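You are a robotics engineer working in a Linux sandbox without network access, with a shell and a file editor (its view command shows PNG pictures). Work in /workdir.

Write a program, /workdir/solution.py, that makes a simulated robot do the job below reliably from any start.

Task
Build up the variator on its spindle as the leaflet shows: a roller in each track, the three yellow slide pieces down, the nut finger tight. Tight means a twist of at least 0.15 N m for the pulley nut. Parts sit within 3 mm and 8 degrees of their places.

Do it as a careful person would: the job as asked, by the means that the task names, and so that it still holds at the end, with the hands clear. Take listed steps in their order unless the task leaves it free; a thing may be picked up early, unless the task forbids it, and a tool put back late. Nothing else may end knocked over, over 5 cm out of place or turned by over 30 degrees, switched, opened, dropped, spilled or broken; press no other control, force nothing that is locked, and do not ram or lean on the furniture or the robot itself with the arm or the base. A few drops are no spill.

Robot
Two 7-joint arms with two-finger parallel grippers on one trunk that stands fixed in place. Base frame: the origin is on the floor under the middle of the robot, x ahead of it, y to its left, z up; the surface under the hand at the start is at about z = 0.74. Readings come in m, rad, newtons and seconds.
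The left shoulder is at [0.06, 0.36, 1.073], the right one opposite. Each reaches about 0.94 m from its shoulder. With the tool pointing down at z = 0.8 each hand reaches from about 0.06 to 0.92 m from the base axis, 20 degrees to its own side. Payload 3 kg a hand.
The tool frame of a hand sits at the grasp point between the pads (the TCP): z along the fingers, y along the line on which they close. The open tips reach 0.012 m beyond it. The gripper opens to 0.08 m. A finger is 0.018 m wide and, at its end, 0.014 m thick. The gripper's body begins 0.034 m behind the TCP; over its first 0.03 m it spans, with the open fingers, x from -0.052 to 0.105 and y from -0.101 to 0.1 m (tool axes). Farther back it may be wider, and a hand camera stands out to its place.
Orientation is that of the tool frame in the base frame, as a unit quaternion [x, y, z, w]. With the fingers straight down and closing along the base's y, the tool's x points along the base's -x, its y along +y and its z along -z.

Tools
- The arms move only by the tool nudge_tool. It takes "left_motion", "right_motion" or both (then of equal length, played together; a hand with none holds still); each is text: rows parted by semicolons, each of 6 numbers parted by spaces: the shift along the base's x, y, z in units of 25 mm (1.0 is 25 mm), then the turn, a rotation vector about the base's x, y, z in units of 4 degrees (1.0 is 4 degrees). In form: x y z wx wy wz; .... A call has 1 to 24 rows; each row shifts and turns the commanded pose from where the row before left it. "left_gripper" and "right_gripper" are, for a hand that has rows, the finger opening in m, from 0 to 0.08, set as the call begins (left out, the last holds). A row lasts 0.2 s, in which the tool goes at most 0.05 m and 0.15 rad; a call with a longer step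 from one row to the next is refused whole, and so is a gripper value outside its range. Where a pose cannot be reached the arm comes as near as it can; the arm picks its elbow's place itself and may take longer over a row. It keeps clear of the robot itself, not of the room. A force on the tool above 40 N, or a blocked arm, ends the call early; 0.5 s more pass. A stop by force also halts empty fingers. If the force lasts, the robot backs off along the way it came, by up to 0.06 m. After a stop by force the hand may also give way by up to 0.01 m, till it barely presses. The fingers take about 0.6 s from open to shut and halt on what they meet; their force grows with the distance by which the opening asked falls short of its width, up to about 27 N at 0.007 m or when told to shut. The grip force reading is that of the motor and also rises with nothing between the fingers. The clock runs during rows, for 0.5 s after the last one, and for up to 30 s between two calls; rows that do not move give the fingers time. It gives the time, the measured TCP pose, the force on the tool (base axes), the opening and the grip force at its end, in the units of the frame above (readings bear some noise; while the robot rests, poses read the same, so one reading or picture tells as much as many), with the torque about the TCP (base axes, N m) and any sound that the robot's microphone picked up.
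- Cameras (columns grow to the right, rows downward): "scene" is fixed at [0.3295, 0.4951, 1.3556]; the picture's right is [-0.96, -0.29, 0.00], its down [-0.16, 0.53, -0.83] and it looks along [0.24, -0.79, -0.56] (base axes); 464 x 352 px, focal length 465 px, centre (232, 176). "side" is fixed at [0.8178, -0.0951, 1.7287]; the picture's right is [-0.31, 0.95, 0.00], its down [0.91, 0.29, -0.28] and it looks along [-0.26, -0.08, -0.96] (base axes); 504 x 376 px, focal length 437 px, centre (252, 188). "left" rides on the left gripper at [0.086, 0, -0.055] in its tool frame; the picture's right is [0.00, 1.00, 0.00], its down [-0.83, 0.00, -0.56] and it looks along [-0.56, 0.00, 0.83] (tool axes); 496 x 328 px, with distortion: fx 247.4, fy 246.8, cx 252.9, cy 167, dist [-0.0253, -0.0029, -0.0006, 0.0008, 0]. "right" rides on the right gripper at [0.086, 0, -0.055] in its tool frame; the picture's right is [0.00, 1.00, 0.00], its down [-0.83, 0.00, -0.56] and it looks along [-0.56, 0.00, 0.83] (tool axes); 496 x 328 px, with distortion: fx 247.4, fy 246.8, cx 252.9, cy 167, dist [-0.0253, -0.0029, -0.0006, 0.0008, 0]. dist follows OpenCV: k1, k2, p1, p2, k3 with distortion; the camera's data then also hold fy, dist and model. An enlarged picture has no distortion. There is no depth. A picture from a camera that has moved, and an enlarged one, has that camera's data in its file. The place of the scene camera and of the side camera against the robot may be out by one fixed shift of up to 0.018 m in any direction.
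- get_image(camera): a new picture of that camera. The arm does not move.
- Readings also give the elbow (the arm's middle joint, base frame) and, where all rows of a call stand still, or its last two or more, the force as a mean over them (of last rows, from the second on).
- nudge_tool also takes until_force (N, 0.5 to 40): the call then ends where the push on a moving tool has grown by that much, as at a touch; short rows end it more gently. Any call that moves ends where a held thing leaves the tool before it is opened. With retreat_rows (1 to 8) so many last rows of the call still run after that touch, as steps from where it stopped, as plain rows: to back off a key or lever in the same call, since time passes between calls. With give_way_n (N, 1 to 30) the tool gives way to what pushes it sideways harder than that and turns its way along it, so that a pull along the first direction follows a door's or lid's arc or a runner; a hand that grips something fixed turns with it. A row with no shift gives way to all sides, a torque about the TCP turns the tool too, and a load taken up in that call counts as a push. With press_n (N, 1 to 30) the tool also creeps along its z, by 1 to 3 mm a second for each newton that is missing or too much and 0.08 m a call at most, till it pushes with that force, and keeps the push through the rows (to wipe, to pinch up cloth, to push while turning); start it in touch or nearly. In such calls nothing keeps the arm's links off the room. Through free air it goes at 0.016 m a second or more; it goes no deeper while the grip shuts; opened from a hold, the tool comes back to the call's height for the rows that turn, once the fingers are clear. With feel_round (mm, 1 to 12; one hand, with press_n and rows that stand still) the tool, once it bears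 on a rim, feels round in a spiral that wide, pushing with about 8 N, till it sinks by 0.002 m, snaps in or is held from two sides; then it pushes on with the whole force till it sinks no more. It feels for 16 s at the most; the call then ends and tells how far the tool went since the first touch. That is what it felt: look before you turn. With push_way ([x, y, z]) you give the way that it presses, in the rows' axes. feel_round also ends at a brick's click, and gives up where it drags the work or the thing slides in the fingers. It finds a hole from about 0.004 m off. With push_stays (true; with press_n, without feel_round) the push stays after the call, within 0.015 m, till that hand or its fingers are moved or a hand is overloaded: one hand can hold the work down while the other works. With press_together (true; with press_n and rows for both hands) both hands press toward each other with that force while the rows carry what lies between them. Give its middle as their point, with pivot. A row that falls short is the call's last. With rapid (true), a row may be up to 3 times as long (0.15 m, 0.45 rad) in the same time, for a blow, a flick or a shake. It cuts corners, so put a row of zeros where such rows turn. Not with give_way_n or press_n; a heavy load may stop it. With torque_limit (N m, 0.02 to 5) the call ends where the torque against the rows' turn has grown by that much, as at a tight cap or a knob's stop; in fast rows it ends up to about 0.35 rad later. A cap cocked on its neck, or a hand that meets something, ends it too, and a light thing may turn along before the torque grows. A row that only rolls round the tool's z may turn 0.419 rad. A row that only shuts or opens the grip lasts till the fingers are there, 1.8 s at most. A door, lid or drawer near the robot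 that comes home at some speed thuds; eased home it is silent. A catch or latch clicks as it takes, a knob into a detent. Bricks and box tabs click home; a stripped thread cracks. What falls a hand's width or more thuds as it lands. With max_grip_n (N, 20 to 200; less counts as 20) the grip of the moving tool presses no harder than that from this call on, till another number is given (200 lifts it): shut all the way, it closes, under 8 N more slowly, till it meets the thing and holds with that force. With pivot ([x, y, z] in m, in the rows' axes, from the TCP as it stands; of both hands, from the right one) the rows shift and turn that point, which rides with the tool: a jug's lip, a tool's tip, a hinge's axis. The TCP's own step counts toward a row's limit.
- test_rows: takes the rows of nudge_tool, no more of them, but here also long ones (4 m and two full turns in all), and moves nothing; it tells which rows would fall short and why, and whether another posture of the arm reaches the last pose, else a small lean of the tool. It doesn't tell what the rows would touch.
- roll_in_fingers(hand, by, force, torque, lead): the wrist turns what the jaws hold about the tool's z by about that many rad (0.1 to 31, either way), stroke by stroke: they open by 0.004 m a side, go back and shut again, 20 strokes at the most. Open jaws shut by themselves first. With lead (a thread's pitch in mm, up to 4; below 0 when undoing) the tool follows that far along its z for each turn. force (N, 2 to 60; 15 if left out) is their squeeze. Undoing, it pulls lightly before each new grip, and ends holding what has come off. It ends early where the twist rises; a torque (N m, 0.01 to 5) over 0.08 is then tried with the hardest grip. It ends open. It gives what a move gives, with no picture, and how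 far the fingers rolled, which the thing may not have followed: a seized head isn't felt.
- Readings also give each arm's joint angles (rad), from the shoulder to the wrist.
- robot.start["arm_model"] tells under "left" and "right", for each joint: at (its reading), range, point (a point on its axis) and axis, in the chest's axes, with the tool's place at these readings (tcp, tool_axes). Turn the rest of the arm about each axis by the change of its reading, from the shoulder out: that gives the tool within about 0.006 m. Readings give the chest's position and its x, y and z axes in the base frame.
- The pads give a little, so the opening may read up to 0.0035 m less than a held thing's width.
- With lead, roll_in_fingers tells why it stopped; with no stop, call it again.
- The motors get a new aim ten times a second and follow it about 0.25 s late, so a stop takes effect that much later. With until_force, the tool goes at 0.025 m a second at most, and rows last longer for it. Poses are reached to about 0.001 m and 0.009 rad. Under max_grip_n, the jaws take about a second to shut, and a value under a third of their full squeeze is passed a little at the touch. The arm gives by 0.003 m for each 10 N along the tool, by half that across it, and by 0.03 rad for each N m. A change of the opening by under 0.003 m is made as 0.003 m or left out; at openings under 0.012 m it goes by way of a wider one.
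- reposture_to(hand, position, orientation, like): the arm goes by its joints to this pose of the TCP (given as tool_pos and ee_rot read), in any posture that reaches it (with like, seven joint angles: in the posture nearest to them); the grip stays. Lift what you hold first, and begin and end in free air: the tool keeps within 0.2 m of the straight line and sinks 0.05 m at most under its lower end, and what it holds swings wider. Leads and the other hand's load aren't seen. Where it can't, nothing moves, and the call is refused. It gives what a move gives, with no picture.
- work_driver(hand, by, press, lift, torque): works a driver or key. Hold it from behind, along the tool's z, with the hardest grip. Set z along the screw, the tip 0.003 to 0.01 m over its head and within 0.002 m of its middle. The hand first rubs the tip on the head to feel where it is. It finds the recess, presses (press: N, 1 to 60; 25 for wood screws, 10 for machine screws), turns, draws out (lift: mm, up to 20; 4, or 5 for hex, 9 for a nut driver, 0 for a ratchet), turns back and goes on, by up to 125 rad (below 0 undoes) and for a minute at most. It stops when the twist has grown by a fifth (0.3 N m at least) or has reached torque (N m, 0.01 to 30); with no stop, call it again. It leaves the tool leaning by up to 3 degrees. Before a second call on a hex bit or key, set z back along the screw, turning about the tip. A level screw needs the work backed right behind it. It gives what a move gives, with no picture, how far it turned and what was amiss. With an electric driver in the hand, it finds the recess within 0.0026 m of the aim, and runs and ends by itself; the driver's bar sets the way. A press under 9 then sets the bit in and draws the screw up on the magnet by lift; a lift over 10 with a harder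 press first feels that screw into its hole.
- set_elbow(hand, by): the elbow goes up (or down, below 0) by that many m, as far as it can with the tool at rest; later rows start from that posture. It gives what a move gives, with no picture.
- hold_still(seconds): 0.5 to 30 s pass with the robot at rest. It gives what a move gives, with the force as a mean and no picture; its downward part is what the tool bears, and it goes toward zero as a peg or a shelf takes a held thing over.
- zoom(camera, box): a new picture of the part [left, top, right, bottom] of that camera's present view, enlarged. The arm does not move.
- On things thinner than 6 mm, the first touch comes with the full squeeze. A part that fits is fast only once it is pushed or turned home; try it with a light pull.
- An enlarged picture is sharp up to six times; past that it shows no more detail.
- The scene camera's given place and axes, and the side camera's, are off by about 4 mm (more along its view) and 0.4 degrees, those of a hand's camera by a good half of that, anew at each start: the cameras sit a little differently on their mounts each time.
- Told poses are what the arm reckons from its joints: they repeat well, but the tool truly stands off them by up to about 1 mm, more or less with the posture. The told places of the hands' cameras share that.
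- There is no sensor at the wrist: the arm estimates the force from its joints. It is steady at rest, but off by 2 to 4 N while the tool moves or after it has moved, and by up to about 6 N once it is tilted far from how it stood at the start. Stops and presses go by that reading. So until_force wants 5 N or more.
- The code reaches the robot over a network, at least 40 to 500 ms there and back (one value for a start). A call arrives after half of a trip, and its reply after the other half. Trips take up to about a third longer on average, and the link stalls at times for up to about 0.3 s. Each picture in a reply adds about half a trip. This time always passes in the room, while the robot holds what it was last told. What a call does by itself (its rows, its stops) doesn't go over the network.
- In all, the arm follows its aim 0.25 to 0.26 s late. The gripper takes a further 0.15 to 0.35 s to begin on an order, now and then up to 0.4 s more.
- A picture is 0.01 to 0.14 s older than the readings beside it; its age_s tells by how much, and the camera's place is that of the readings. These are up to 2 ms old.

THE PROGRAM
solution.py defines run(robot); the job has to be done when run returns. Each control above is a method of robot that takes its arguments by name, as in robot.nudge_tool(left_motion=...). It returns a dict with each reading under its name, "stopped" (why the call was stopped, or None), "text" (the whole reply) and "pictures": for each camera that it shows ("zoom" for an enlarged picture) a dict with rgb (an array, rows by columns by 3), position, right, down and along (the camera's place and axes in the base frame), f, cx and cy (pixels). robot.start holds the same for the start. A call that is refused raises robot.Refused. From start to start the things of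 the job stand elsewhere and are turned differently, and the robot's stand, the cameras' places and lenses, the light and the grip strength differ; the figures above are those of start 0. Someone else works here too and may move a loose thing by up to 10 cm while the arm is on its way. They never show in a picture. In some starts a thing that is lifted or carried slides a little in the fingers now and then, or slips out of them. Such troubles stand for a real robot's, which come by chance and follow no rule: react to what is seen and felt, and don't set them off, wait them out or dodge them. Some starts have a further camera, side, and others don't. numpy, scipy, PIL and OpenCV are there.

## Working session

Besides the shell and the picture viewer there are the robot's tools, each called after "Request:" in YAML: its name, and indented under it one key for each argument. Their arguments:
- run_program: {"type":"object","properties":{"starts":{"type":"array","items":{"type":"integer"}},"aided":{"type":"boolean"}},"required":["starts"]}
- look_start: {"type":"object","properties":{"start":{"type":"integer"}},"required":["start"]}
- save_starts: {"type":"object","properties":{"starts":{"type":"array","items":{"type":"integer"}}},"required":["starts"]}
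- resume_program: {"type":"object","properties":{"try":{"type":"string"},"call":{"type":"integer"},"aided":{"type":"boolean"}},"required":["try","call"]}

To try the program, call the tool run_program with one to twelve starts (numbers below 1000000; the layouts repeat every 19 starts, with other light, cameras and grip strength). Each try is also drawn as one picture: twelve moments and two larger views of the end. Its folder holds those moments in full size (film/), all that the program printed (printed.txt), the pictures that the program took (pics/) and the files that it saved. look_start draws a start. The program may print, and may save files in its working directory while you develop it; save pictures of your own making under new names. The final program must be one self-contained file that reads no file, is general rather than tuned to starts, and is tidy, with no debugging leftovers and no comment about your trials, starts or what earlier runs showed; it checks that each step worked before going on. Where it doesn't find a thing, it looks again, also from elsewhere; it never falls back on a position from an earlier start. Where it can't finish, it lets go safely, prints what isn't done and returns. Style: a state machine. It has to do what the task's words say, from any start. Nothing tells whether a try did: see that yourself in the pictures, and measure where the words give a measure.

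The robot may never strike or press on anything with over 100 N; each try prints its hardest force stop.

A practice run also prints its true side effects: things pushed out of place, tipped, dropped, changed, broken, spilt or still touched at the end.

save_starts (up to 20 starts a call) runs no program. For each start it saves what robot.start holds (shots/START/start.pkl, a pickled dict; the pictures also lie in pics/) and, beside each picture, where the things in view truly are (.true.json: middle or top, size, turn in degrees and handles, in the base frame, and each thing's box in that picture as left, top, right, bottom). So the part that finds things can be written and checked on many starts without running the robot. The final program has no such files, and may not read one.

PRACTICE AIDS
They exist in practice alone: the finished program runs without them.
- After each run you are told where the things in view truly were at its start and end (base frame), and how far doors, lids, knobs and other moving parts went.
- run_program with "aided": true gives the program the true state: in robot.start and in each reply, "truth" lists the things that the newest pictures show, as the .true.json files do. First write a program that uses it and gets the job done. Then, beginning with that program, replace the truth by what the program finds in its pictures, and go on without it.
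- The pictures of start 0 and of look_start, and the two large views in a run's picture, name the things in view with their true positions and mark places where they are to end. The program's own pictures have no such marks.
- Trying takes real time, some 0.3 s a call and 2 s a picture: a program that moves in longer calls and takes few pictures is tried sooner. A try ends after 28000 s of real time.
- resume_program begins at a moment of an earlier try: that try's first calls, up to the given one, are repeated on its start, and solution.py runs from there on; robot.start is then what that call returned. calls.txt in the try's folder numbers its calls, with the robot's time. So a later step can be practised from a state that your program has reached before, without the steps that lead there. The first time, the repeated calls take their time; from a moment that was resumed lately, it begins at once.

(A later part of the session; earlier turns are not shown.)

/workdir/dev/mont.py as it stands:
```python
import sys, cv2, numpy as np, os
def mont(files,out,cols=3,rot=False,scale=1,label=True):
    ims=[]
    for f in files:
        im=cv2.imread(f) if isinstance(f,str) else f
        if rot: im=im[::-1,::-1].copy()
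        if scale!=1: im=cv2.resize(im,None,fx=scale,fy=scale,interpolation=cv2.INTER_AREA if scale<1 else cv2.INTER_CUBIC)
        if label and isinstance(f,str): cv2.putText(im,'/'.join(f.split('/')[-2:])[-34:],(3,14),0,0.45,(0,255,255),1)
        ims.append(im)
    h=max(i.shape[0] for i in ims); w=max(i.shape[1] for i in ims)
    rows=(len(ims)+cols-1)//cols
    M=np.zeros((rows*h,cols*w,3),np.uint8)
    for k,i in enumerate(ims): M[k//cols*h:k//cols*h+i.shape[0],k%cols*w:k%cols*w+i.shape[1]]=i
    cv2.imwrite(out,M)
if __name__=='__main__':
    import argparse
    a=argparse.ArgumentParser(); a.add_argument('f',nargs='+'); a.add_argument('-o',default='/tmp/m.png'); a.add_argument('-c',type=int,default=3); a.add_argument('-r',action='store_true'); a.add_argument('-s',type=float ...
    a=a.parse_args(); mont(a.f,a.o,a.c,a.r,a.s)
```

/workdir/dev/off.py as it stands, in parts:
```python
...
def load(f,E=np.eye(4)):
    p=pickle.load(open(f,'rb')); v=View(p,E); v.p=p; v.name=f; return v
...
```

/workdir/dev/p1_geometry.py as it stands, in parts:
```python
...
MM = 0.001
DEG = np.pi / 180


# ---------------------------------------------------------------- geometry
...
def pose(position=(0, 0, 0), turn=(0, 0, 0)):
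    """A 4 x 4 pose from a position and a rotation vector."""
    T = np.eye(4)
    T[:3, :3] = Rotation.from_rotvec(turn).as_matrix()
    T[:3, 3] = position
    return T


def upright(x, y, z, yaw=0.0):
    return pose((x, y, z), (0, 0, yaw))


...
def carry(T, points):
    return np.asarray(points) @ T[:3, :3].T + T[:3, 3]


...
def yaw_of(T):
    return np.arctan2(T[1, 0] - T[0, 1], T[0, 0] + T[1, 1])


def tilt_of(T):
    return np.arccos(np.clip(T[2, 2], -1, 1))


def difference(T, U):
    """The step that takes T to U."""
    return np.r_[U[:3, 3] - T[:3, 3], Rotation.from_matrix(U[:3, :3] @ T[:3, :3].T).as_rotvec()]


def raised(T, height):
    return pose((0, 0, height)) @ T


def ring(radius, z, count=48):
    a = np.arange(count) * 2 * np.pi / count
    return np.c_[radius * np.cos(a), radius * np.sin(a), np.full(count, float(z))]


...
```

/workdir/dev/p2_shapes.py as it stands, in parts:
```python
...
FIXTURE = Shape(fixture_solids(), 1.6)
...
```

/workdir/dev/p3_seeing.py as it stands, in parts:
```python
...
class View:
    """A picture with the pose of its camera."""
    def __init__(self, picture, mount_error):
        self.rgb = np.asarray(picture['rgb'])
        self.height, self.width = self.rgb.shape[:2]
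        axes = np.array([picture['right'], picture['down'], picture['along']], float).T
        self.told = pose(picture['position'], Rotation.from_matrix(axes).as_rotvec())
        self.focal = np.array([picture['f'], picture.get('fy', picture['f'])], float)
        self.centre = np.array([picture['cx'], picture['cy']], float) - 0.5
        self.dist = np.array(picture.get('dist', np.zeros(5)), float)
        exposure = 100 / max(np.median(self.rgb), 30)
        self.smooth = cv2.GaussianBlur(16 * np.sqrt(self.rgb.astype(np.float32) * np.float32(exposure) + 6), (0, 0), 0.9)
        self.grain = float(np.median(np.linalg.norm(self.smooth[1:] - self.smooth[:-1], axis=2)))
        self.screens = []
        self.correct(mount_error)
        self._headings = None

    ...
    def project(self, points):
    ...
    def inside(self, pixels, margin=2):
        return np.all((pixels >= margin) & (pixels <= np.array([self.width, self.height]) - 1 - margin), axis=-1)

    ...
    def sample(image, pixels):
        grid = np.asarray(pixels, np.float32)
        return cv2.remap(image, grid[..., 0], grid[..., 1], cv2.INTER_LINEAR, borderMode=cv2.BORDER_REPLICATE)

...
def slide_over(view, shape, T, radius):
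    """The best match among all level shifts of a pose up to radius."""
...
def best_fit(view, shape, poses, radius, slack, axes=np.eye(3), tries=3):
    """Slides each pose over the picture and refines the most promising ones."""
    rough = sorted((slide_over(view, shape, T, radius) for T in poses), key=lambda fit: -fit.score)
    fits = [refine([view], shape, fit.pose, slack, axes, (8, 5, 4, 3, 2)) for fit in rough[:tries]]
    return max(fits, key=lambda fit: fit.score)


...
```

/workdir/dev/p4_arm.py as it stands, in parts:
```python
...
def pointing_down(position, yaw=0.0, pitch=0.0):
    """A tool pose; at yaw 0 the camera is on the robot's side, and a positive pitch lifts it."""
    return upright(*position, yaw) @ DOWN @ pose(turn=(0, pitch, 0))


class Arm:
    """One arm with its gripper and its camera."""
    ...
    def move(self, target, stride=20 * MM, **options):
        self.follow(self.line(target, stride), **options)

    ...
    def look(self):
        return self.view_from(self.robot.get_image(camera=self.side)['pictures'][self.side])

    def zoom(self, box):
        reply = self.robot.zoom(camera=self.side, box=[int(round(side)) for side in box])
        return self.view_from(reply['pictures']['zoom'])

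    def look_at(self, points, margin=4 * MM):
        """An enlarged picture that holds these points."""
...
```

View /tmp/m.png

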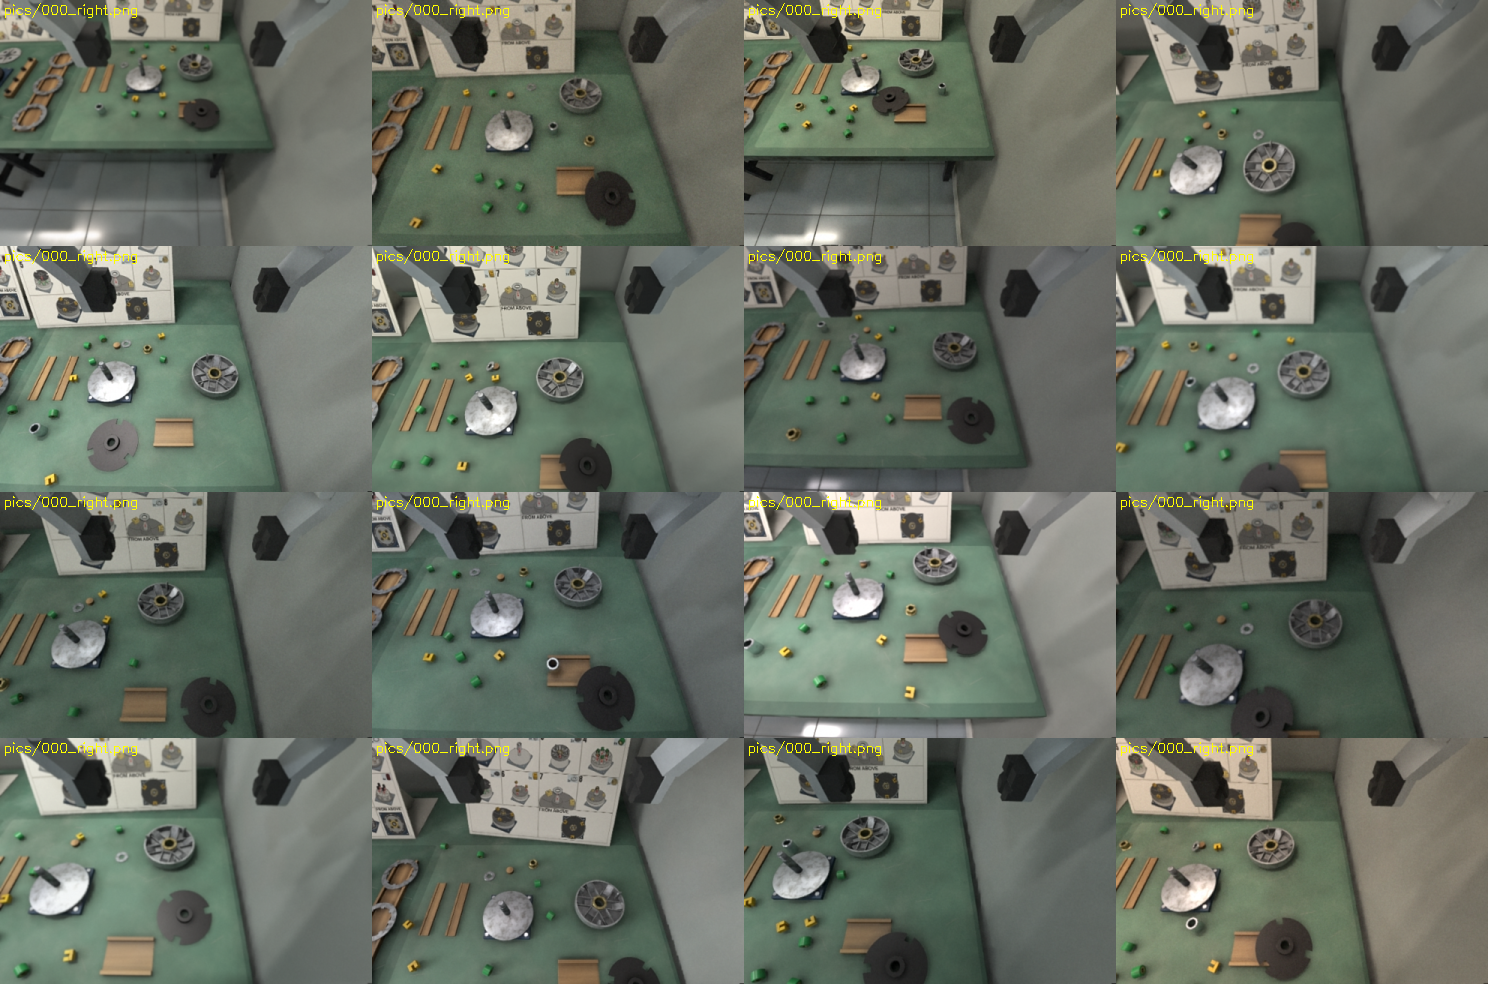

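```bash
cd /workdir/dev; python3 - <<'EOF'
s=open('p1_geometry.py').read()
s=s.replace('''    """A 4 x 4 pose from a position and a rotation vector."""
    T = np.eye(4)
    T[:3, :3] = Rotation.from_rotvec(turn).as_matrix()
    T[:3, 3] = position
    return T
''','''    """A 4 x 4 pose, or a stack of them, from positions and rotation vectors."""
    position, turn = np.broadcast_arrays(np.asarray(position, float), np.asarray(turn, float))
    T = np.tile(np.eye(4), position.shape[:-1] + (1, 1))
    T[..., :3, :3] = Rotation.from_rotvec(np.array(turn)).as_matrix()
    T[..., :3, 3] = position
    return T


def frame(position, axes):
    """A pose from a position and its three axes."""
    return pose(position, Rotation.from_matrix(np.array(axes, float).T).as_rotvec())
''')
s=s.replace('''    return np.asarray(points) @ T[:3, :3].T + T[:3, 3]
''','''    shift = T[:3, 3] if T.ndim == 2 else T[:, None, :3, 3]
    return np.asarray(points) @ np.swapaxes(T[..., :3, :3], -1, -2) + shift
''')
s=s.replace("np.arctan2(T[1, 0] - T[0, 1], T[0, 0] + T[1, 1])","np.arctan2(T[..., 1, 0] - T[..., 0, 1], T[..., 0, 0] + T[..., 1, 1])")
s=s.replace("np.clip(T[2, 2], -1, 1)","np.clip(T[..., 2, 2], -1, 1)")
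s=s.replace('''    return np.r_[U[:3, 3] - T[:3, 3], Rotation.from_matrix(U[:3, :3] @ T[:3, :3].T).as_rotvec()]
''','''    turn = Rotation.from_matrix(U[..., :3, :3] @ np.swapaxes(T[..., :3, :3], -1, -2)).as_rotvec()
    return np.concatenate([U[..., :3, 3] - T[..., :3, 3], turn], axis=-1)
''')
s=s.replace('''    return pose((0, 0, height)) @ T
''','''    return pose(np.multiply.outer(height, UP)) @ T
''')
s=s.replace("DEG = np.pi / 180\n","DEG = np.pi / 180\nUP = np.array([0.0, 0.0, 1.0])\n")
open('p1_geometry.py','w').write(s)
s=open('p3_seeing.py').read()
s=s.replace('''        axes = np.array([picture['right'], picture['down'], picture['along']], float).T
        self.told = pose(picture['position'], Rotation.from_matrix(axes).as_rotvec())
''','''        self.told = frame(picture['position'], [picture['right'], picture['down'], picture['along']])
''')
open('p3_seeing.py','w').write(s)
EOF
cat > e10.py <<'EOF'

import pickle
def run(robot):
    left=Arm(robot,'left'); left.move(pointing_down((0.30,0.28,1.06)),0.04)
    arm=Arm(robot,'right'); arm.reading=left.reading
    arm.move(pointing_down((0.52,-0.24,1.04),0,10*DEG),0.04,opening=0.08)
    v=arm.look()
    rough=[slide_over(v,FIXTURE,upright(x,y,0.74),0.04) for x in np.arange(0.42,0.76,0.06) for y in np.arange(-0.38,-0.1,0.06)]
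    rough.sort(key=lambda f:-f.score)
    fits=[best_fit(arm.look_at(carry(f.pose,FIXTURE.corners),0.02),FIXTURE,[f.pose],0.012,(10,10,3,.1,.1,5)) for f in rough[:2]]
    F=max(fits,key=lambda f:f.score).pose
    print([round(f.score,2) for f in fits],F[:3,3].round(3))
    x0,y0=F[:2,3]; P=[]
    for k,(dx,pitch) in enumerate([(-0.08,15),(0.0,0)]):
        arm.move(pointing_down((x0+dx,y0-0.04,1.03),0,pitch*DEG),0.04)
        for i in range(2):
            for j in range(3):
                P.append(robot.zoom(camera='right',box=[j*149,i*103,j*149+198,i*103+131])['pictures']['zoom'])
    pickle.dump((F,P),open('tiles.pkl','wb'))
EOF
cat p1_geometry.py p2_shapes.py p3_seeing.py p4_arm.py e10.py > ../solution.py
```

```text
(no output)
```

Request:
run_program:
  starts: [2,3,4,5,7,8,11,12,13,16]
  aided: true

```text
start 2: the program ran to its end; ended at 17 s after 19 calls; force stops 0; side effects: none; picture: runs/018_start2/film.png
truly, at the start (base frame, m): pulley boss middle [0.536, -0.338, 0.755], turned 43.0 degrees; sliding sheave middle [0.642, -0.411, 0.76], turned 102.0 degrees; roller weight middle [0.364, -0.213, 0.749], turned 152.0 degrees; roller weight middle [0.657, -0.172, 0.749], turned -58.0 degrees; roller weight middle [0.365, -0.28, 0.749], turned -120.0 degrees; roller weight middle [0.422, -0.186, 0.749], turned -159.0 degrees; roller weight middle [0.403, -0.271, 0.749], turned 157.0 degrees; roller weight middle [0.409, -0.23, 0.749], turned 129.0 degrees; ramp plate middle [0.383, -0.451, 0.754], turned -118.0 degrees; slide piece middle [0.439, -0.092, 0.748], turned -114.0 degrees; slide piece middle [0.658, -0.098, 0.748], turned -63.0 degrees; slide piece middle [0.337, -0.087, 0.748], turned 161.0 degrees; pulley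 washer middle [0.688, -0.276, 0.741], turned -85.0 degrees; pulley nut middle [0.51, -0.424, 0.747], turned 31.0 degrees; steel plate middle [0.515, 0.067, 0.751], turned -90.0 degrees; steel plate middle [0.39, 0.067, 0.751], turned -90.0 degrees
truly, at the end (base frame, m): pulley boss middle [0.536, -0.338, 0.755], turned 43.0 degrees; sliding sheave middle [0.642, -0.411, 0.76], turned 102.0 degrees; roller weight middle [0.364, -0.213, 0.749], turned 152.0 degrees; roller weight middle [0.657, -0.172, 0.749], turned -58.0 degrees; roller weight middle [0.365, -0.28, 0.749], turned -120.0 degrees; roller weight middle [0.422, -0.186, 0.749], turned -159.0 degrees; roller weight middle [0.403, -0.271, 0.749], turned 157.0 degrees; roller weight middle [0.409, -0.23, 0.749], turned 129.0 degrees; ramp plate middle [0.383, -0.451, 0.754], turned -118.0 degrees; slide piece middle [0.439, -0.092, 0.748], turned -114.0 degrees; slide piece middle [0.658, -0.098, 0.748], turned -63.0 degrees; slide piece middle [0.337, -0.087, 0.748], turned 161.0 degrees; pulley washer middle [0.688, -0.276, 0.741], turned -85.0 degrees; pulley nut middle [0.51, -0.424, 0.747], turned 31.0 degrees; friction plate middle [0.391, 0.293, 0.752], turned -90.0 degrees; lifter plate middle [0.388, 0.404, 0.753], turned -90.0 degrees
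[0.8, 0.79] [ 0.535 -0.237  0.741]

start 3: the program ran to its end; ended at 11 s after 19 calls; force stops 0; side effects: none; picture: runs/018_start3/film.png
truly, at the start (base frame, m): pulley boss middle [0.594, -0.47, 0.755], turned -22.0 degrees; sliding sheave middle [0.709, -0.395, 0.76], turned 160.0 degrees; roller weight middle [0.471, -0.07, 0.749], turned 136.0 degrees; roller weight middle [0.496, -0.233, 0.749], turned -82.0 degrees; roller weight middle [0.524, -0.175, 0.749], turned 137.0 degrees; roller weight middle [0.804, -0.021, 0.749], turned 101.0 degrees; roller weight middle [0.453, -0.236, 0.749], turned -49.0 degrees; roller weight middle [0.563, -0.145, 0.749], turned 97.0 degrees; ramp plate middle [0.564, -0.327, 0.754], turned -85.0 degrees; slide piece middle [0.53, -0.235, 0.748], turned -131.0 degrees; slide piece middle [0.794, -0.162, 0.748], turned -89.0 degrees; slide piece middle [0.478, -0.129, 0.748], turned -121.0 degrees; pulley washer middle [0.741, -0.197, 0.741], turned -57.0 degrees; pulley nut middle [0.539, -0.084, 0.747], turned 173.0 degrees; steel plate middle [0.49, 0.067, 0.751], turned -90.0 degrees; steel plate middle [0.615, 0.067, 0.751], turned -90.0 degrees
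truly, at the end (base frame, m): pulley boss middle [0.594, -0.47, 0.755], turned -22.0 degrees; sliding sheave middle [0.709, -0.395, 0.76], turned 160.0 degrees; roller weight middle [0.471, -0.07, 0.749], turned 136.0 degrees; roller weight middle [0.496, -0.233, 0.749], turned -82.0 degrees; roller weight middle [0.524, -0.175, 0.749], turned 137.0 degrees; roller weight middle [0.804, -0.021, 0.749], turned 101.0 degrees; roller weight middle [0.453, -0.236, 0.749], turned -49.0 degrees; roller weight middle [0.563, -0.145, 0.749], turned 97.0 degrees; ramp plate middle [0.564, -0.327, 0.754], turned -85.0 degrees; slide piece middle [0.53, -0.235, 0.748], turned -131.0 degrees; slide piece middle [0.794, -0.162, 0.748], turned -89.0 degrees; slide piece middle [0.478, -0.129, 0.748], turned -121.0 degrees; pulley washer middle [0.741, -0.197, 0.741], turned -57.0 degrees; pulley nut middle [0.539, -0.084, 0.747], turned 173.0 degrees; friction plate middle [0.491, 0.293, 0.752], turned -90.0 degrees; leaflet middle [0.948, -0.274, 0.873], turned -92.0 degrees
[0.72, 0.72] [ 0.635 -0.229  0.741]

start 4: the program ran to its end; ended at 20 s after 19 calls; force stops 0; side effects: none; picture: runs/018_start4/film.png
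truly, at the start (base frame, m): pulley boss middle [0.398, -0.084, 0.755], turned -124.0 degrees; sliding sheave middle [0.539, -0.445, 0.76], turned 90.0 degrees; roller weight middle [0.609, -0.238, 0.749], turned 148.0 degrees; roller weight middle [0.443, -0.242, 0.749], turned -39.0 degrees; roller weight middle [0.699, -0.335, 0.749], turned 165.0 degrees; roller weight middle [0.349, -0.309, 0.749], turned 30.0 degrees; roller weight middle [0.344, -0.355, 0.749], turned 175.0 degrees; roller weight middle [0.413, -0.205, 0.749], turned 172.0 degrees; ramp plate middle [0.38, -0.503, 0.753], turned -86.0 degrees; slide piece middle [0.376, -0.247, 0.748], turned 142.0 degrees; slide piece middle [0.686, -0.25, 0.748], turned 50.0 degrees; slide piece middle [0.524, -0.197, 0.748], turned 10.0 degrees; pulley washer middle [0.63, -0.407, 0.741], turned -111.0 degrees; pulley nut middle [0.629, -0.316, 0.747], turned 115.0 degrees; steel plate middle [0.515, 0.017, 0.751], turned -90.0 degrees; steel plate middle [0.64, 0.017, 0.751], turned -90.0 degrees
truly, at the end (base frame, m): pulley boss middle [0.398, -0.084, 0.755], turned -124.0 degrees; sliding sheave middle [0.539, -0.445, 0.76], turned 90.0 degrees; roller weight middle [0.609, -0.238, 0.749], turned 148.0 degrees; roller weight middle [0.443, -0.242, 0.749], turned -39.0 degrees; roller weight middle [0.699, -0.335, 0.749], turned 165.0 degrees; roller weight middle [0.349, -0.309, 0.749], turned 30.0 degrees; roller weight middle [0.344, -0.355, 0.749], turned 175.0 degrees; roller weight middle [0.413, -0.205, 0.749], turned 172.0 degrees; ramp plate middle [0.38, -0.503, 0.753], turned -86.0 degrees; slide piece middle [0.376, -0.247, 0.748], turned 142.0 degrees; slide piece middle [0.686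, -0.25, 0.748], turned 50.0 degrees; slide piece middle [0.524, -0.197, 0.748], turned 10.0 degrees; pulley washer middle [0.63, -0.407, 0.741], turned -111.0 degrees; pulley nut middle [0.629, -0.316, 0.747], turned 115.0 degrees; leaflet middle [0.851, -0.347, 0.873], turned -82.0 degrees; clutch bolt middle [0.478, 0.123, 0.755], turned -90.0 degrees
[0.79, 0.79] [ 0.531 -0.287  0.738]

start 5: the program ran to its end; ended at 17 s after 19 calls; force stops 0; side effects: none; picture: runs/018_start5/film.png
truly, at the start (base frame, m): pulley boss middle [0.516, -0.055, 0.755], turned 163.0 degrees; sliding sheave middle [0.65, -0.43, 0.76], turned -14.0 degrees; roller weight middle [0.561, 0.03, 0.749], turned 122.0 degrees; roller weight middle [0.703, -0.302, 0.749], turned -23.0 degrees; roller weight middle [0.751, -0.089, 0.749], turned -7.0 degrees; roller weight middle [0.696, -0.117, 0.749], turned -151.0 degrees; roller weight middle [0.554, -0.069, 0.749], turned 101.0 degrees; roller weight middle [0.776, -0.126, 0.749], turned -55.0 degrees; ramp plate middle [0.494, -0.211, 0.747], turned -157.0 degrees; slide piece middle [0.785, -0.292, 0.748], turned 24.0 degrees; slide piece middle [0.644, -0.086, 0.748], turned -169.0 degrees; slide piece middle [0.428, -0.112, 0.748], turned -154.0 degrees; pulley washer middle [0.764, -0.193, 0.741], turned -107.0 degrees; pulley nut middle [0.741, -0.257, 0.747], turned -118.0 degrees; steel plate middle [0.615, 0.117, 0.751], turned -90.0 degrees; clutch bolt middle [0.628, 0.223, 0.755], turned -90.0 degrees
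truly, at the end (base frame, m): pulley boss middle [0.516, -0.055, 0.755], turned 163.0 degrees; sliding sheave middle [0.65, -0.43, 0.76], turned -14.0 degrees; roller weight middle [0.561, 0.03, 0.749], turned 122.0 degrees; roller weight middle [0.703, -0.302, 0.749], turned -23.0 degrees; roller weight middle [0.751, -0.089, 0.749], turned -7.0 degrees; roller weight middle [0.696, -0.117, 0.749], turned -151.0 degrees; roller weight middle [0.554, -0.069, 0.749], turned 101.0 degrees; roller weight middle [0.776, -0.126, 0.749], turned -55.0 degrees; ramp plate middle [0.494, -0.211, 0.747], turned -157.0 degrees; slide piece middle [0.785, -0.292, 0.748], turned 24.0 degrees; slide piece middle [0.644, -0.086, 0.748], turned -169.0 degrees; slide piece middle [0.428, -0.112, 0.748], turned -154.0 degrees; pulley washer middle [0.764, -0.193, 0.741], turned -107.0 degrees; pulley nut middle [0.741, -0.257, 0.747], turned -118.0 degrees; release bearing middle [0.49, 0.227, 0.745], turned -90.0 degrees; leaflet middle [0.932, -0.115, 0.873], turned -87.0 degrees
[0.7, 0.7] [ 0.635 -0.185  0.738]

start 7: the program ran to its end; ended at 10 s after 19 calls; force stops 0; side effects: none; picture: runs/018_start7/film.png
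truly, at the start (base frame, m): pulley boss middle [0.41, -0.23, 0.755], turned -143.0 degrees; sliding sheave middle [0.661, -0.434, 0.76], turned 134.0 degrees; roller weight middle [0.709, -0.187, 0.749], turned -87.0 degrees; roller weight middle [0.584, -0.122, 0.749], turned 71.0 degrees; roller weight middle [0.563, -0.201, 0.749], turned -31.0 degrees; roller weight middle [0.481, -0.175, 0.749], turned -109.0 degrees; roller weight middle [0.473, -0.12, 0.749], turned 83.0 degrees; roller weight middle [0.702, -0.113, 0.749], turned 110.0 degrees; ramp plate middle [0.474, -0.481, 0.756], turned -177.0 degrees; slide piece middle [0.667, -0.212, 0.748], turned 126.0 degrees; slide piece middle [0.665, -0.278, 0.748], turned 10.0 degrees; slide piece middle [0.473, -0.249, 0.748], turned -2.0 degrees; pulley washer middle [0.703, -0.256, 0.748], turned -91.0 degrees; pulley nut middle [0.397, -0.166, 0.747], turned -76.0 degrees; steel plate middle [0.565, 0.017, 0.751], turned -90.0 degrees; steel plate middle [0.44, 0.017, 0.751], turned -90.0 degrees
truly, at the end (base frame, m): pulley boss middle [0.41, -0.23, 0.755], turned -143.0 degrees; sliding sheave middle [0.661, -0.434, 0.76], turned 134.0 degrees; roller weight middle [0.709, -0.187, 0.749], turned -87.0 degrees; roller weight middle [0.584, -0.122, 0.749], turned 71.0 degrees; roller weight middle [0.563, -0.201, 0.749], turned -31.0 degrees; roller weight middle [0.481, -0.175, 0.749], turned -109.0 degrees; roller weight middle [0.473, -0.12, 0.749], turned 83.0 degrees; roller weight middle [0.702, -0.113, 0.749], turned 110.0 degrees; ramp plate middle [0.474, -0.481, 0.756], turned -177.0 degrees; slide piece middle [0.667, -0.212, 0.748], turned 126.0 degrees; slide piece middle [0.665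, -0.278, 0.748], turned 10.0 degrees; slide piece middle [0.473, -0.249, 0.748], turned -2.0 degrees; pulley washer middle [0.703, -0.256, 0.748], turned -91.0 degrees; pulley nut middle [0.397, -0.166, 0.747], turned -76.0 degrees; friction plate middle [0.441, 0.243, 0.752], turned -90.0 degrees; lifter plate middle [0.438, 0.354, 0.753], turned -90.0 degrees
[0.76, 0.77] [ 0.58  -0.285  0.741]

start 8: the program ran to its end; ended at 12 s after 19 calls; force stops 0; side effects: none; picture: runs/018_start8/film.png
truly, at the start (base frame, m): pulley boss middle [0.756, -0.143, 0.755], turned -60.0 degrees; sliding sheave middle [0.67, -0.514, 0.76], turned 133.0 degrees; roller weight middle [0.53, -0.183, 0.749], turned 109.0 degrees; roller weight middle [0.45, -0.275, 0.749], turned 25.0 degrees; roller weight middle [0.614, -0.218, 0.749], turned 90.0 degrees; roller weight middle [0.756, -0.344, 0.749], turned -14.0 degrees; roller weight middle [0.489, -0.366, 0.749], turned 134.0 degrees; roller weight middle [0.531, -0.26, 0.749], turned -80.0 degrees; ramp plate middle [0.491, -0.537, 0.747], turned 70.0 degrees; slide piece middle [0.802, -0.236, 0.748], turned -153.0 degrees; slide piece middle [0.539, -0.329, 0.748], turned -21.0 degrees; slide piece middle [0.722, -0.309, 0.748], turned 48.0 degrees; pulley washer middle [0.731, -0.235, 0.741], turned -119.0 degrees; pulley nut middle [0.457, -0.171, 0.747], turned 145.0 degrees; steel plate middle [0.615, 0.017, 0.751], turned -90.0 degrees; steel plate middle [0.49, 0.017, 0.751], turned -90.0 degrees
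truly, at the end (base frame, m): pulley boss middle [0.756, -0.143, 0.755], turned -60.0 degrees; sliding sheave middle [0.67, -0.514, 0.76], turned 133.0 degrees; roller weight middle [0.53, -0.183, 0.749], turned 109.0 degrees; roller weight middle [0.45, -0.275, 0.749], turned 25.0 degrees; roller weight middle [0.614, -0.218, 0.749], turned 90.0 degrees; roller weight middle [0.756, -0.344, 0.749], turned -14.0 degrees; roller weight middle [0.489, -0.366, 0.749], turned 134.0 degrees; roller weight middle [0.531, -0.26, 0.749], turned -80.0 degrees; ramp plate middle [0.491, -0.537, 0.747], turned 70.0 degrees; slide piece middle [0.802, -0.236, 0.748], turned -153.0 degrees; slide piece middle [0.539, -0.329, 0.748], turned -21.0 degrees; slide piece middle [0.722, -0.309, 0.748], turned 48.0 degrees; pulley washer middle [0.731, -0.235, 0.741], turned -119.0 degrees; pulley nut middle [0.457, -0.171, 0.747], turned 145.0 degrees; friction plate middle [0.491, 0.243, 0.752], turned -90.0 degrees; lifter plate middle [0.488, 0.354, 0.753], turned -90.0 degrees
[0.65, 0.64] [ 0.628 -0.285  0.741]

start 11: the program ran to its end; ended at 11 s after 19 calls; force stops 0; side effects: none; picture: runs/018_start11/film.png
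truly, at the start (base frame, m): pulley boss middle [0.471, -0.404, 0.757], turned 180.0 degrees; sliding sheave middle [0.664, -0.462, 0.76], turned -159.0 degrees; roller weight middle [0.712, -0.154, 0.749], turned 146.0 degrees; roller weight middle [0.678, -0.346, 0.749], turned 158.0 degrees; roller weight middle [0.49, -0.229, 0.749], turned 34.0 degrees; roller weight middle [0.445, -0.269, 0.749], turned -142.0 degrees; roller weight middle [0.533, -0.191, 0.749], turned 62.0 degrees; roller weight middle [0.735, -0.075, 0.749], turned -143.0 degrees; ramp plate middle [0.421, -0.495, 0.754], turned -176.0 degrees; slide piece middle [0.488, -0.169, 0.748], turned -4.0 degrees; slide piece middle [0.493, -0.303, 0.748], turned -128.0 degrees; slide piece middle [0.4, -0.071, 0.748], turned 161.0 degrees; pulley washer middle [0.728, -0.195, 0.741], turned -96.0 degrees; pulley nut middle [0.725, -0.326, 0.747], turned -80.0 degrees; steel plate middle [0.565, 0.017, 0.751], turned -90.0 degrees; clutch bolt middle [0.628, 0.123, 0.755], turned -90.0 degrees
truly, at the end (base frame, m): pulley boss middle [0.471, -0.404, 0.757], turned 180.0 degrees; sliding sheave middle [0.664, -0.462, 0.76], turned -159.0 degrees; roller weight middle [0.712, -0.154, 0.749], turned 146.0 degrees; roller weight middle [0.678, -0.346, 0.749], turned 158.0 degrees; roller weight middle [0.49, -0.229, 0.749], turned 34.0 degrees; roller weight middle [0.445, -0.269, 0.749], turned -142.0 degrees; roller weight middle [0.533, -0.191, 0.749], turned 62.0 degrees; roller weight middle [0.735, -0.075, 0.749], turned -143.0 degrees; ramp plate middle [0.421, -0.495, 0.754], turned -176.0 degrees; slide piece middle [0.488, -0.169, 0.748], turned -4.0 degrees; slide piece middle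 [0.493, -0.303, 0.748], turned -128.0 degrees; slide piece middle [0.4, -0.071, 0.748], turned 161.0 degrees; pulley washer middle [0.728, -0.195, 0.741], turned -96.0 degrees; pulley nut middle [0.725, -0.326, 0.747], turned -80.0 degrees; leaflet middle [0.903, -0.313, 0.873], turned -85.0 degrees; clutch bolt middle [0.528, 0.123, 0.755], turned -90.0 degrees
[0.75, 0.75] [ 0.585 -0.284  0.739]

start 12: the program ran to its end; ended at 10 s after 19 calls; force stops 0; side effects: none; picture: runs/018_start12/film.png
truly, at the start (base frame, m): pulley boss middle [0.463, -0.004, 0.755], turned 12.0 degrees; sliding sheave middle [0.69, -0.358, 0.76], turned 118.0 degrees; roller weight middle [0.507, -0.085, 0.749], turned -119.0 degrees; roller weight middle [0.401, -0.152, 0.749], turned 135.0 degrees; roller weight middle [0.759, -0.059, 0.749], turned -9.0 degrees; roller weight middle [0.709, -0.064, 0.749], turned -40.0 degrees; roller weight middle [0.662, -0.246, 0.749], turned -26.0 degrees; roller weight middle [0.628, -0.1, 0.749], turned 170.0 degrees; ramp plate middle [0.503, -0.412, 0.753], turned 1.0 degrees; slide piece middle [0.385, -0.31, 0.748], turned 82.0 degrees; slide piece middle [0.481, -0.25, 0.748], turned -121.0 degrees; slide piece middle [0.454, -0.07, 0.748], turned -37.0 degrees; pulley washer middle [0.713, -0.17, 0.749], turned -94.0 degrees; pulley nut middle [0.557, -0.303, 0.747], turned 159.0 degrees; steel plate middle [0.44, 0.117, 0.751], turned -90.0 degrees; steel plate middle [0.565, 0.117, 0.751], turned -90.0 degrees
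truly, at the end (base frame, m): pulley boss middle [0.463, -0.004, 0.755], turned 12.0 degrees; sliding sheave middle [0.69, -0.358, 0.76], turned 118.0 degrees; roller weight middle [0.507, -0.085, 0.749], turned -119.0 degrees; roller weight middle [0.401, -0.152, 0.749], turned 135.0 degrees; roller weight middle [0.759, -0.059, 0.749], turned -9.0 degrees; roller weight middle [0.709, -0.064, 0.749], turned -40.0 degrees; roller weight middle [0.662, -0.246, 0.749], turned -26.0 degrees; roller weight middle [0.628, -0.1, 0.749], turned 170.0 degrees; ramp plate middle [0.503, -0.412, 0.753], turned 1.0 degrees; slide piece middle [0.385, -0.31, 0.748], turned 82.0 degrees; slide piece middle [0.481, -0.25, 0.748], turned -121.0 degrees; slide piece middle [0.454, -0.07, 0.748], turned -37.0 degrees; pulley washer middle [0.713, -0.17, 0.749], turned -94.0 degrees; pulley nut middle [0.557, -0.303, 0.747], turned 159.0 degrees; friction plate middle [0.441, 0.343, 0.752], turned -90.0 degrees; release bearing middle [0.44, 0.227, 0.745], turned -90.0 degrees
[0.72, 0.71] [ 0.588 -0.184  0.738]

start 13: the program ran to its end; ended at 10 s after 19 calls; force stops 0; side effects: none; picture: runs/018_start13/film.png
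truly, at the start (base frame, m): pulley boss middle [0.329, -0.067, 0.755], turned 171.0 degrees; sliding sheave middle [0.59, -0.376, 0.76], turned -60.0 degrees; roller weight middle [0.585, -0.103, 0.749], turned -142.0 degrees; roller weight middle [0.354, -0.022, 0.749], turned 79.0 degrees; roller weight middle [0.632, -0.045, 0.749], turned 149.0 degrees; roller weight middle [0.64, -0.217, 0.749], turned -162.0 degrees; roller weight middle [0.491, -0.1, 0.749], turned -135.0 degrees; roller weight middle [0.392, -0.017, 0.749], turned -131.0 degrees; ramp plate middle [0.413, -0.281, 0.754], turned -139.0 degrees; slide piece middle [0.433, 0.014, 0.748], turned -93.0 degrees; slide piece middle [0.309, -0.195, 0.748], turned 28.0 degrees; slide piece middle [0.313, -0.108, 0.748], turned 9.0 degrees; pulley washer middle [0.583, -0.229, 0.741], turned -118.0 degrees; pulley nut middle [0.36, -0.152, 0.747], turned -23.0 degrees; steel plate middle [0.465, 0.117, 0.751], turned -90.0 degrees; steel plate middle [0.59, 0.117, 0.751], turned -90.0 degrees
truly, at the end (base frame, m): pulley boss middle [0.329, -0.067, 0.755], turned 171.0 degrees; sliding sheave middle [0.59, -0.376, 0.76], turned -60.0 degrees; roller weight middle [0.585, -0.103, 0.749], turned -142.0 degrees; roller weight middle [0.354, -0.022, 0.749], turned 79.0 degrees; roller weight middle [0.632, -0.045, 0.749], turned 149.0 degrees; roller weight middle [0.64, -0.217, 0.749], turned -162.0 degrees; roller weight middle [0.491, -0.1, 0.749], turned -135.0 degrees; roller weight middle [0.392, -0.017, 0.749], turned -131.0 degrees; ramp plate middle [0.413, -0.281, 0.754], turned -139.0 degrees; slide piece middle [0.433, 0.014, 0.748], turned -93.0 degrees; slide piece middle [0.309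, -0.195, 0.748], turned 28.0 degrees; slide piece middle [0.313, -0.108, 0.748], turned 9.0 degrees; pulley washer middle [0.583, -0.229, 0.741], turned -118.0 degrees; pulley nut middle [0.36, -0.152, 0.747], turned -23.0 degrees; release bearing middle [0.34, 0.227, 0.745], turned -90.0 degrees; clutch bolt middle [0.428, 0.223, 0.755], turned -90.0 degrees
[0.75, 0.34] [ 0.482 -0.188  0.737]

start 16: the program ran to its end; ended at 9 s after 19 calls; force stops 0; side effects: none; picture: runs/018_start16/film.png
truly, at the start (base frame, m): pulley boss middle [0.428, -0.186, 0.755], turned -175.0 degrees; sliding sheave middle [0.608, -0.39, 0.76], turned 21.0 degrees; roller weight middle [0.475, -0.157, 0.749], turned -23.0 degrees; roller weight middle [0.752, -0.082, 0.749], turned 92.0 degrees; roller weight middle [0.663, -0.245, 0.749], turned 10.0 degrees; roller weight middle [0.429, -0.117, 0.749], turned 15.0 degrees; roller weight middle [0.782, 0.03, 0.749], turned 174.0 degrees; roller weight middle [0.583, -0.28, 0.749], turned -38.0 degrees; ramp plate middle [0.448, -0.441, 0.747], turned -74.0 degrees; slide piece middle [0.479, -0.008, 0.748], turned -135.0 degrees; slide piece middle [0.389, -0.241, 0.748], turned 92.0 degrees; slide piece middle [0.56, 0.037, 0.748], turned -33.0 degrees; pulley washer middle [0.688, -0.118, 0.741], turned -99.0 degrees; pulley nut middle [0.724, -0.23, 0.747], turned 79.0 degrees; steel plate middle [0.565, 0.117, 0.751], turned -90.0 degrees; clutch bolt middle [0.628, 0.223, 0.755], turned -90.0 degrees
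truly, at the end (base frame, m): pulley boss middle [0.428, -0.186, 0.755], turned -175.0 degrees; sliding sheave middle [0.608, -0.39, 0.76], turned 21.0 degrees; roller weight middle [0.475, -0.157, 0.749], turned -23.0 degrees; roller weight middle [0.752, -0.082, 0.749], turned 92.0 degrees; roller weight middle [0.663, -0.245, 0.749], turned 10.0 degrees; roller weight middle [0.429, -0.117, 0.749], turned 15.0 degrees; roller weight middle [0.782, 0.03, 0.749], turned 174.0 degrees; roller weight middle [0.583, -0.28, 0.749], turned -38.0 degrees; ramp plate middle [0.448, -0.441, 0.747], turned -74.0 degrees; slide piece middle [0.479, -0.008, 0.748], turned -135.0 degrees; slide piece middle [0.389, -0.241, 0.748], turned 92.0 degrees; slide piece middle [0.56, 0.037, 0.748], turned -33.0 degrees; pulley washer middle [0.688, -0.118, 0.741], turned -99.0 degrees; pulley nut middle [0.724, -0.23, 0.747], turned 79.0 degrees; friction plate middle [0.441, 0.343, 0.752], turned -90.0 degrees; release bearing middle [0.44, 0.227, 0.745], turned -90.0 degrees
[0.72, 0.71] [ 0.585 -0.186  0.74 ]
```

```bash
cd /workdir; ls runs | tail -10
```

```text
018_start11
018_start12
018_start13
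018_start16
018_start2
018_start3
018_start4
018_start5
018_start7
018_start8
```

```bash
cd /workdir/dev; cat > t1.py <<'EOF'
import pickle,json,glob,sys
exec(''.join(open(f).read() for f in ['p1_geometry.py','p2_shapes.py','p3_seeing.py']))
np.set_printoptions(precision=2,suppress=True,linewidth=220)
out=[]
for k in [2,3,4,5,7,8,11,12,13,16]:
    F,P=pickle.load(open(f'../runs/018_start{k}/tiles.pkl','rb'))
    V=[View(p,np.eye(4)) for p in P]
    tr=json.load(open(f'../shots/{k}/pics/000_scene.true.json'))['things']
    def chroma(v):
        l=np.log(cv2.GaussianBlur(v.rgb.astype(np.float32),(0,0),1.2)+8)
        return np.dstack([l[...,1]-l[...,0],l[...,1]-l[...,2],l.mean(2)])
    C=[chroma(v) for v in V]
    def samp(pts):
        o=[]
        for v,c in zip(V,C):
            px=v.project(pts); ok=v.inside(px)
            if ok.any(): o.append(v.sample(c,px[ok][None])[0])
        return np.concatenate(o) if o else np.zeros((1,3))
    g=np.array([(x,y,0) for x in np.arange(-0.2,0.15,0.005) for y in np.arange(-0.3,0.2,0.005)])+F[:3,3]
    m=samp(g); med=np.median(m,0); near=m[np.linalg.norm(m[:,:2]-med[:2],axis=1)<0.15]
    s=f'{k} mat {med} sd {near.std(0)} cone {np.median(samp(carry(F,ring(0.04,0.026))),0)-med}'
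    for name,pts in [('ramp plate',ring(0.028,-0.003)),('roller weight',ring(0.003,0.006)),('slide piece',ring(0.005,0.007)),('pulley nut',ring(0.008,0.006)),('pulley washer',ring(0.01,0.002))]:
        s+=f' {name.split()[name[0]=="p"][:4]} {np.median(np.concatenate([samp(pts+t["centre"]) for t in tr if t["name"]==name] or [np.zeros((1,3))]),0)-med}'
    s+=f' wood {np.median(samp(F[:3,3]+ring(0.015,0.002)+(-0.115,-0.15,0)),0)-med}'
    s+=f' paper {np.percentile(samp(F[:3,3]+ring(0.03,0)+(0.30,0,0)),60,axis=0)-med}'
    print(s)
EOF
python3 t1.py
```

```text
2 mat [0.14 0.21 4.59] sd [0.03 0.02 0.18] cone [-0.18 -0.15  0.41] ramp [-0.2  -0.12 -0.99] roll [ 0.51  0.34 -0.13] slid [-0.37  0.79  0.28] nut [-0.26  0.28 -0.23] wash [-0.16 -0.14  0.35] wood [-0.41  0.2  -0.06] paper [-0.2  -0.09  0.59]
3 mat [0.12 0.22 4.72] sd [0.04 0.02 0.23] cone [-0.16 -0.15  0.47] ramp [-0.2  -0.13 -0.36] roll [ 0.66  0.42 -0.44] slid [-0.31  0.48 -0.37] nut [-0.22  0.38 -0.43] wash [-0.13 -0.11  0.04] wood [-0.37  0.17 -0.17] paper [-0.17 -0.09  0.49]
4 mat [0.15 0.17 4.69] sd [0.03 0.02 0.18] cone [-0.17 -0.15  0.42] ramp [-0.18 -0.12 -0.98] roll [ 0.47  0.32 -0.06] slid [-0.34  0.67  0.17] nut [-0.18  0.14  0.06] wash [-0.14 -0.13  0.22] wood [-0.4   0.19 -0.04] paper [-0.19 -0.09  0.6 ]
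5 mat [0.18 0.14 4.66] sd [0.03 0.02 0.2 ] cone [-0.18 -0.14  0.49] ramp [-0.21 -0.13 -0.27] roll [ 0.45  0.31 -0.05] slid [-0.37  0.81  0.19] nut [-0.26  0.23  0.05] wash [-0.17 -0.14  0.44] wood [-0.39  0.18 -0.13] paper [-0.19 -0.08  0.44]
7 mat [0.17 0.16 4.74] sd [0.04 0.02 0.19] cone [-0.17 -0.14  0.47] ramp [-0.18 -0.13 -0.93] roll [ 0.54  0.36 -0.06] slid [-0.34  0.72  0.26] nut [-0.25  0.25  0.08] wash [-0.16 -0.11  0.2 ] wood [-0.37  0.13 -0.45] paper [-0.19 -0.08  0.49]
8 mat [0.15 0.14 4.55] sd [0.03 0.02 0.17] cone [-0.17 -0.14  0.44] ramp [-0.18 -0.12 -0.9 ] roll [ 0.4   0.27 -0.05] slid [-0.33  0.55  0.04] nut [-0.17  0.17  0.02] wash [-0.15 -0.11  0.34] wood [-0.39  0.18  0.  ] paper [-0.19 -0.08  0.43]
11 mat [0.19 0.1  4.69] sd [0.03 0.02 0.18] cone [-0.17 -0.14  0.46] ramp [-0.18 -0.11 -1.1 ] roll [ 0.47  0.34 -0.07] slid [-0.35  0.57  0.36] nut [-0.25  0.24  0.15] wash [-0.17 -0.14  0.45] wood [-0.39  0.17 -0.2 ] paper [-0.19 -0.08  0.64]
12 mat [0.15 0.13 4.81] sd [0.03 0.02 0.21] cone [-0.18 -0.14  0.42] ramp [-0.2  -0.11 -0.93] roll [ 0.55  0.36 -0.13] slid [-0.35  0.74 -0.09] nut [-0.25  0.23 -0.47] wash [-0.13 -0.08  0.15] wood [-0.41  0.2  -0.07] paper [-0.19 -0.07  0.59]
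13 mat [0.16 0.15 4.44] sd [0.03 0.02 0.17] cone [-0.17 -0.15  0.39] ramp [-0.21 -0.13 -0.5 ] roll [ 0.44  0.31 -0.05] slid [-0.37  0.79  0.12] nut [-0.19  0.14  0.11] wash [-0.15 -0.13  0.36] wood [-0.4   0.19 -0.14] paper [-0.19 -0.08  0.59]
16 mat [0.16 0.13 4.55] sd [0.03 0.02 0.18] cone [-0.17 -0.14  0.36] ramp [-0.18 -0.12 -0.86] roll [0.56 0.36 0.  ] slid [-0.37  0.79  0.29] nut [-0.25  0.27 -0.1 ] wash [-0.17 -0.15  0.41] wood [-0.4   0.2  -0.02] paper [-0.19 -0.08  0.62]
```

```bash
cd /workdir/dev; cat > t2.py <<'EOF'
import pickle,json,glob,sys
from mont import mont
exec(''.join(open(f).read() for f in ['p1_geometry.py','p2_shapes.py','p3_seeing.py']))
PRO=np.array([(0,0),(-0.18,-0.12),(0.42,0.28),(-0.35,0.72),(-0.24,0.26),(-0.40,0.18)])
COL=np.array([(40,60,40),(200,200,200),(0,255,0),(0,255,255),(255,0,255),(0,100,200)],np.uint8)
ims=[]
for k,idx in [(3,(1,4,5,7,9,10)),(8,(1,4,5,7,9,10))]:
    F,P=pickle.load(open(f'../runs/018_start{k}/tiles.pkl','rb'))
    V=[View(p,np.eye(4)) for p in P]
    def chroma(v):
        l=np.log(cv2.GaussianBlur(v.rgb.astype(np.float32),(0,0),1.2)+8)
        return np.dstack([l[...,1]-l[...,0],l[...,1]-l[...,2]])
    C=[chroma(v) for v in V]
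    med=np.median(np.concatenate([C[i].reshape(-1,2) for i in (4,7)]),0)
    row=[]
    for i in idx:
        lab=np.argmin(np.linalg.norm((C[i]-med)[:,:,None]-PRO,axis=3),2)
        ims.append(V[i].rgb[::-1,::-1,::-1].copy()); row.append(COL[lab][::-1,::-1].copy())
    ims+=row
mont(ims,'/tmp/m.png',6,scale=0.55)
EOF
python3 t2.py
```

```text
(no output)
```

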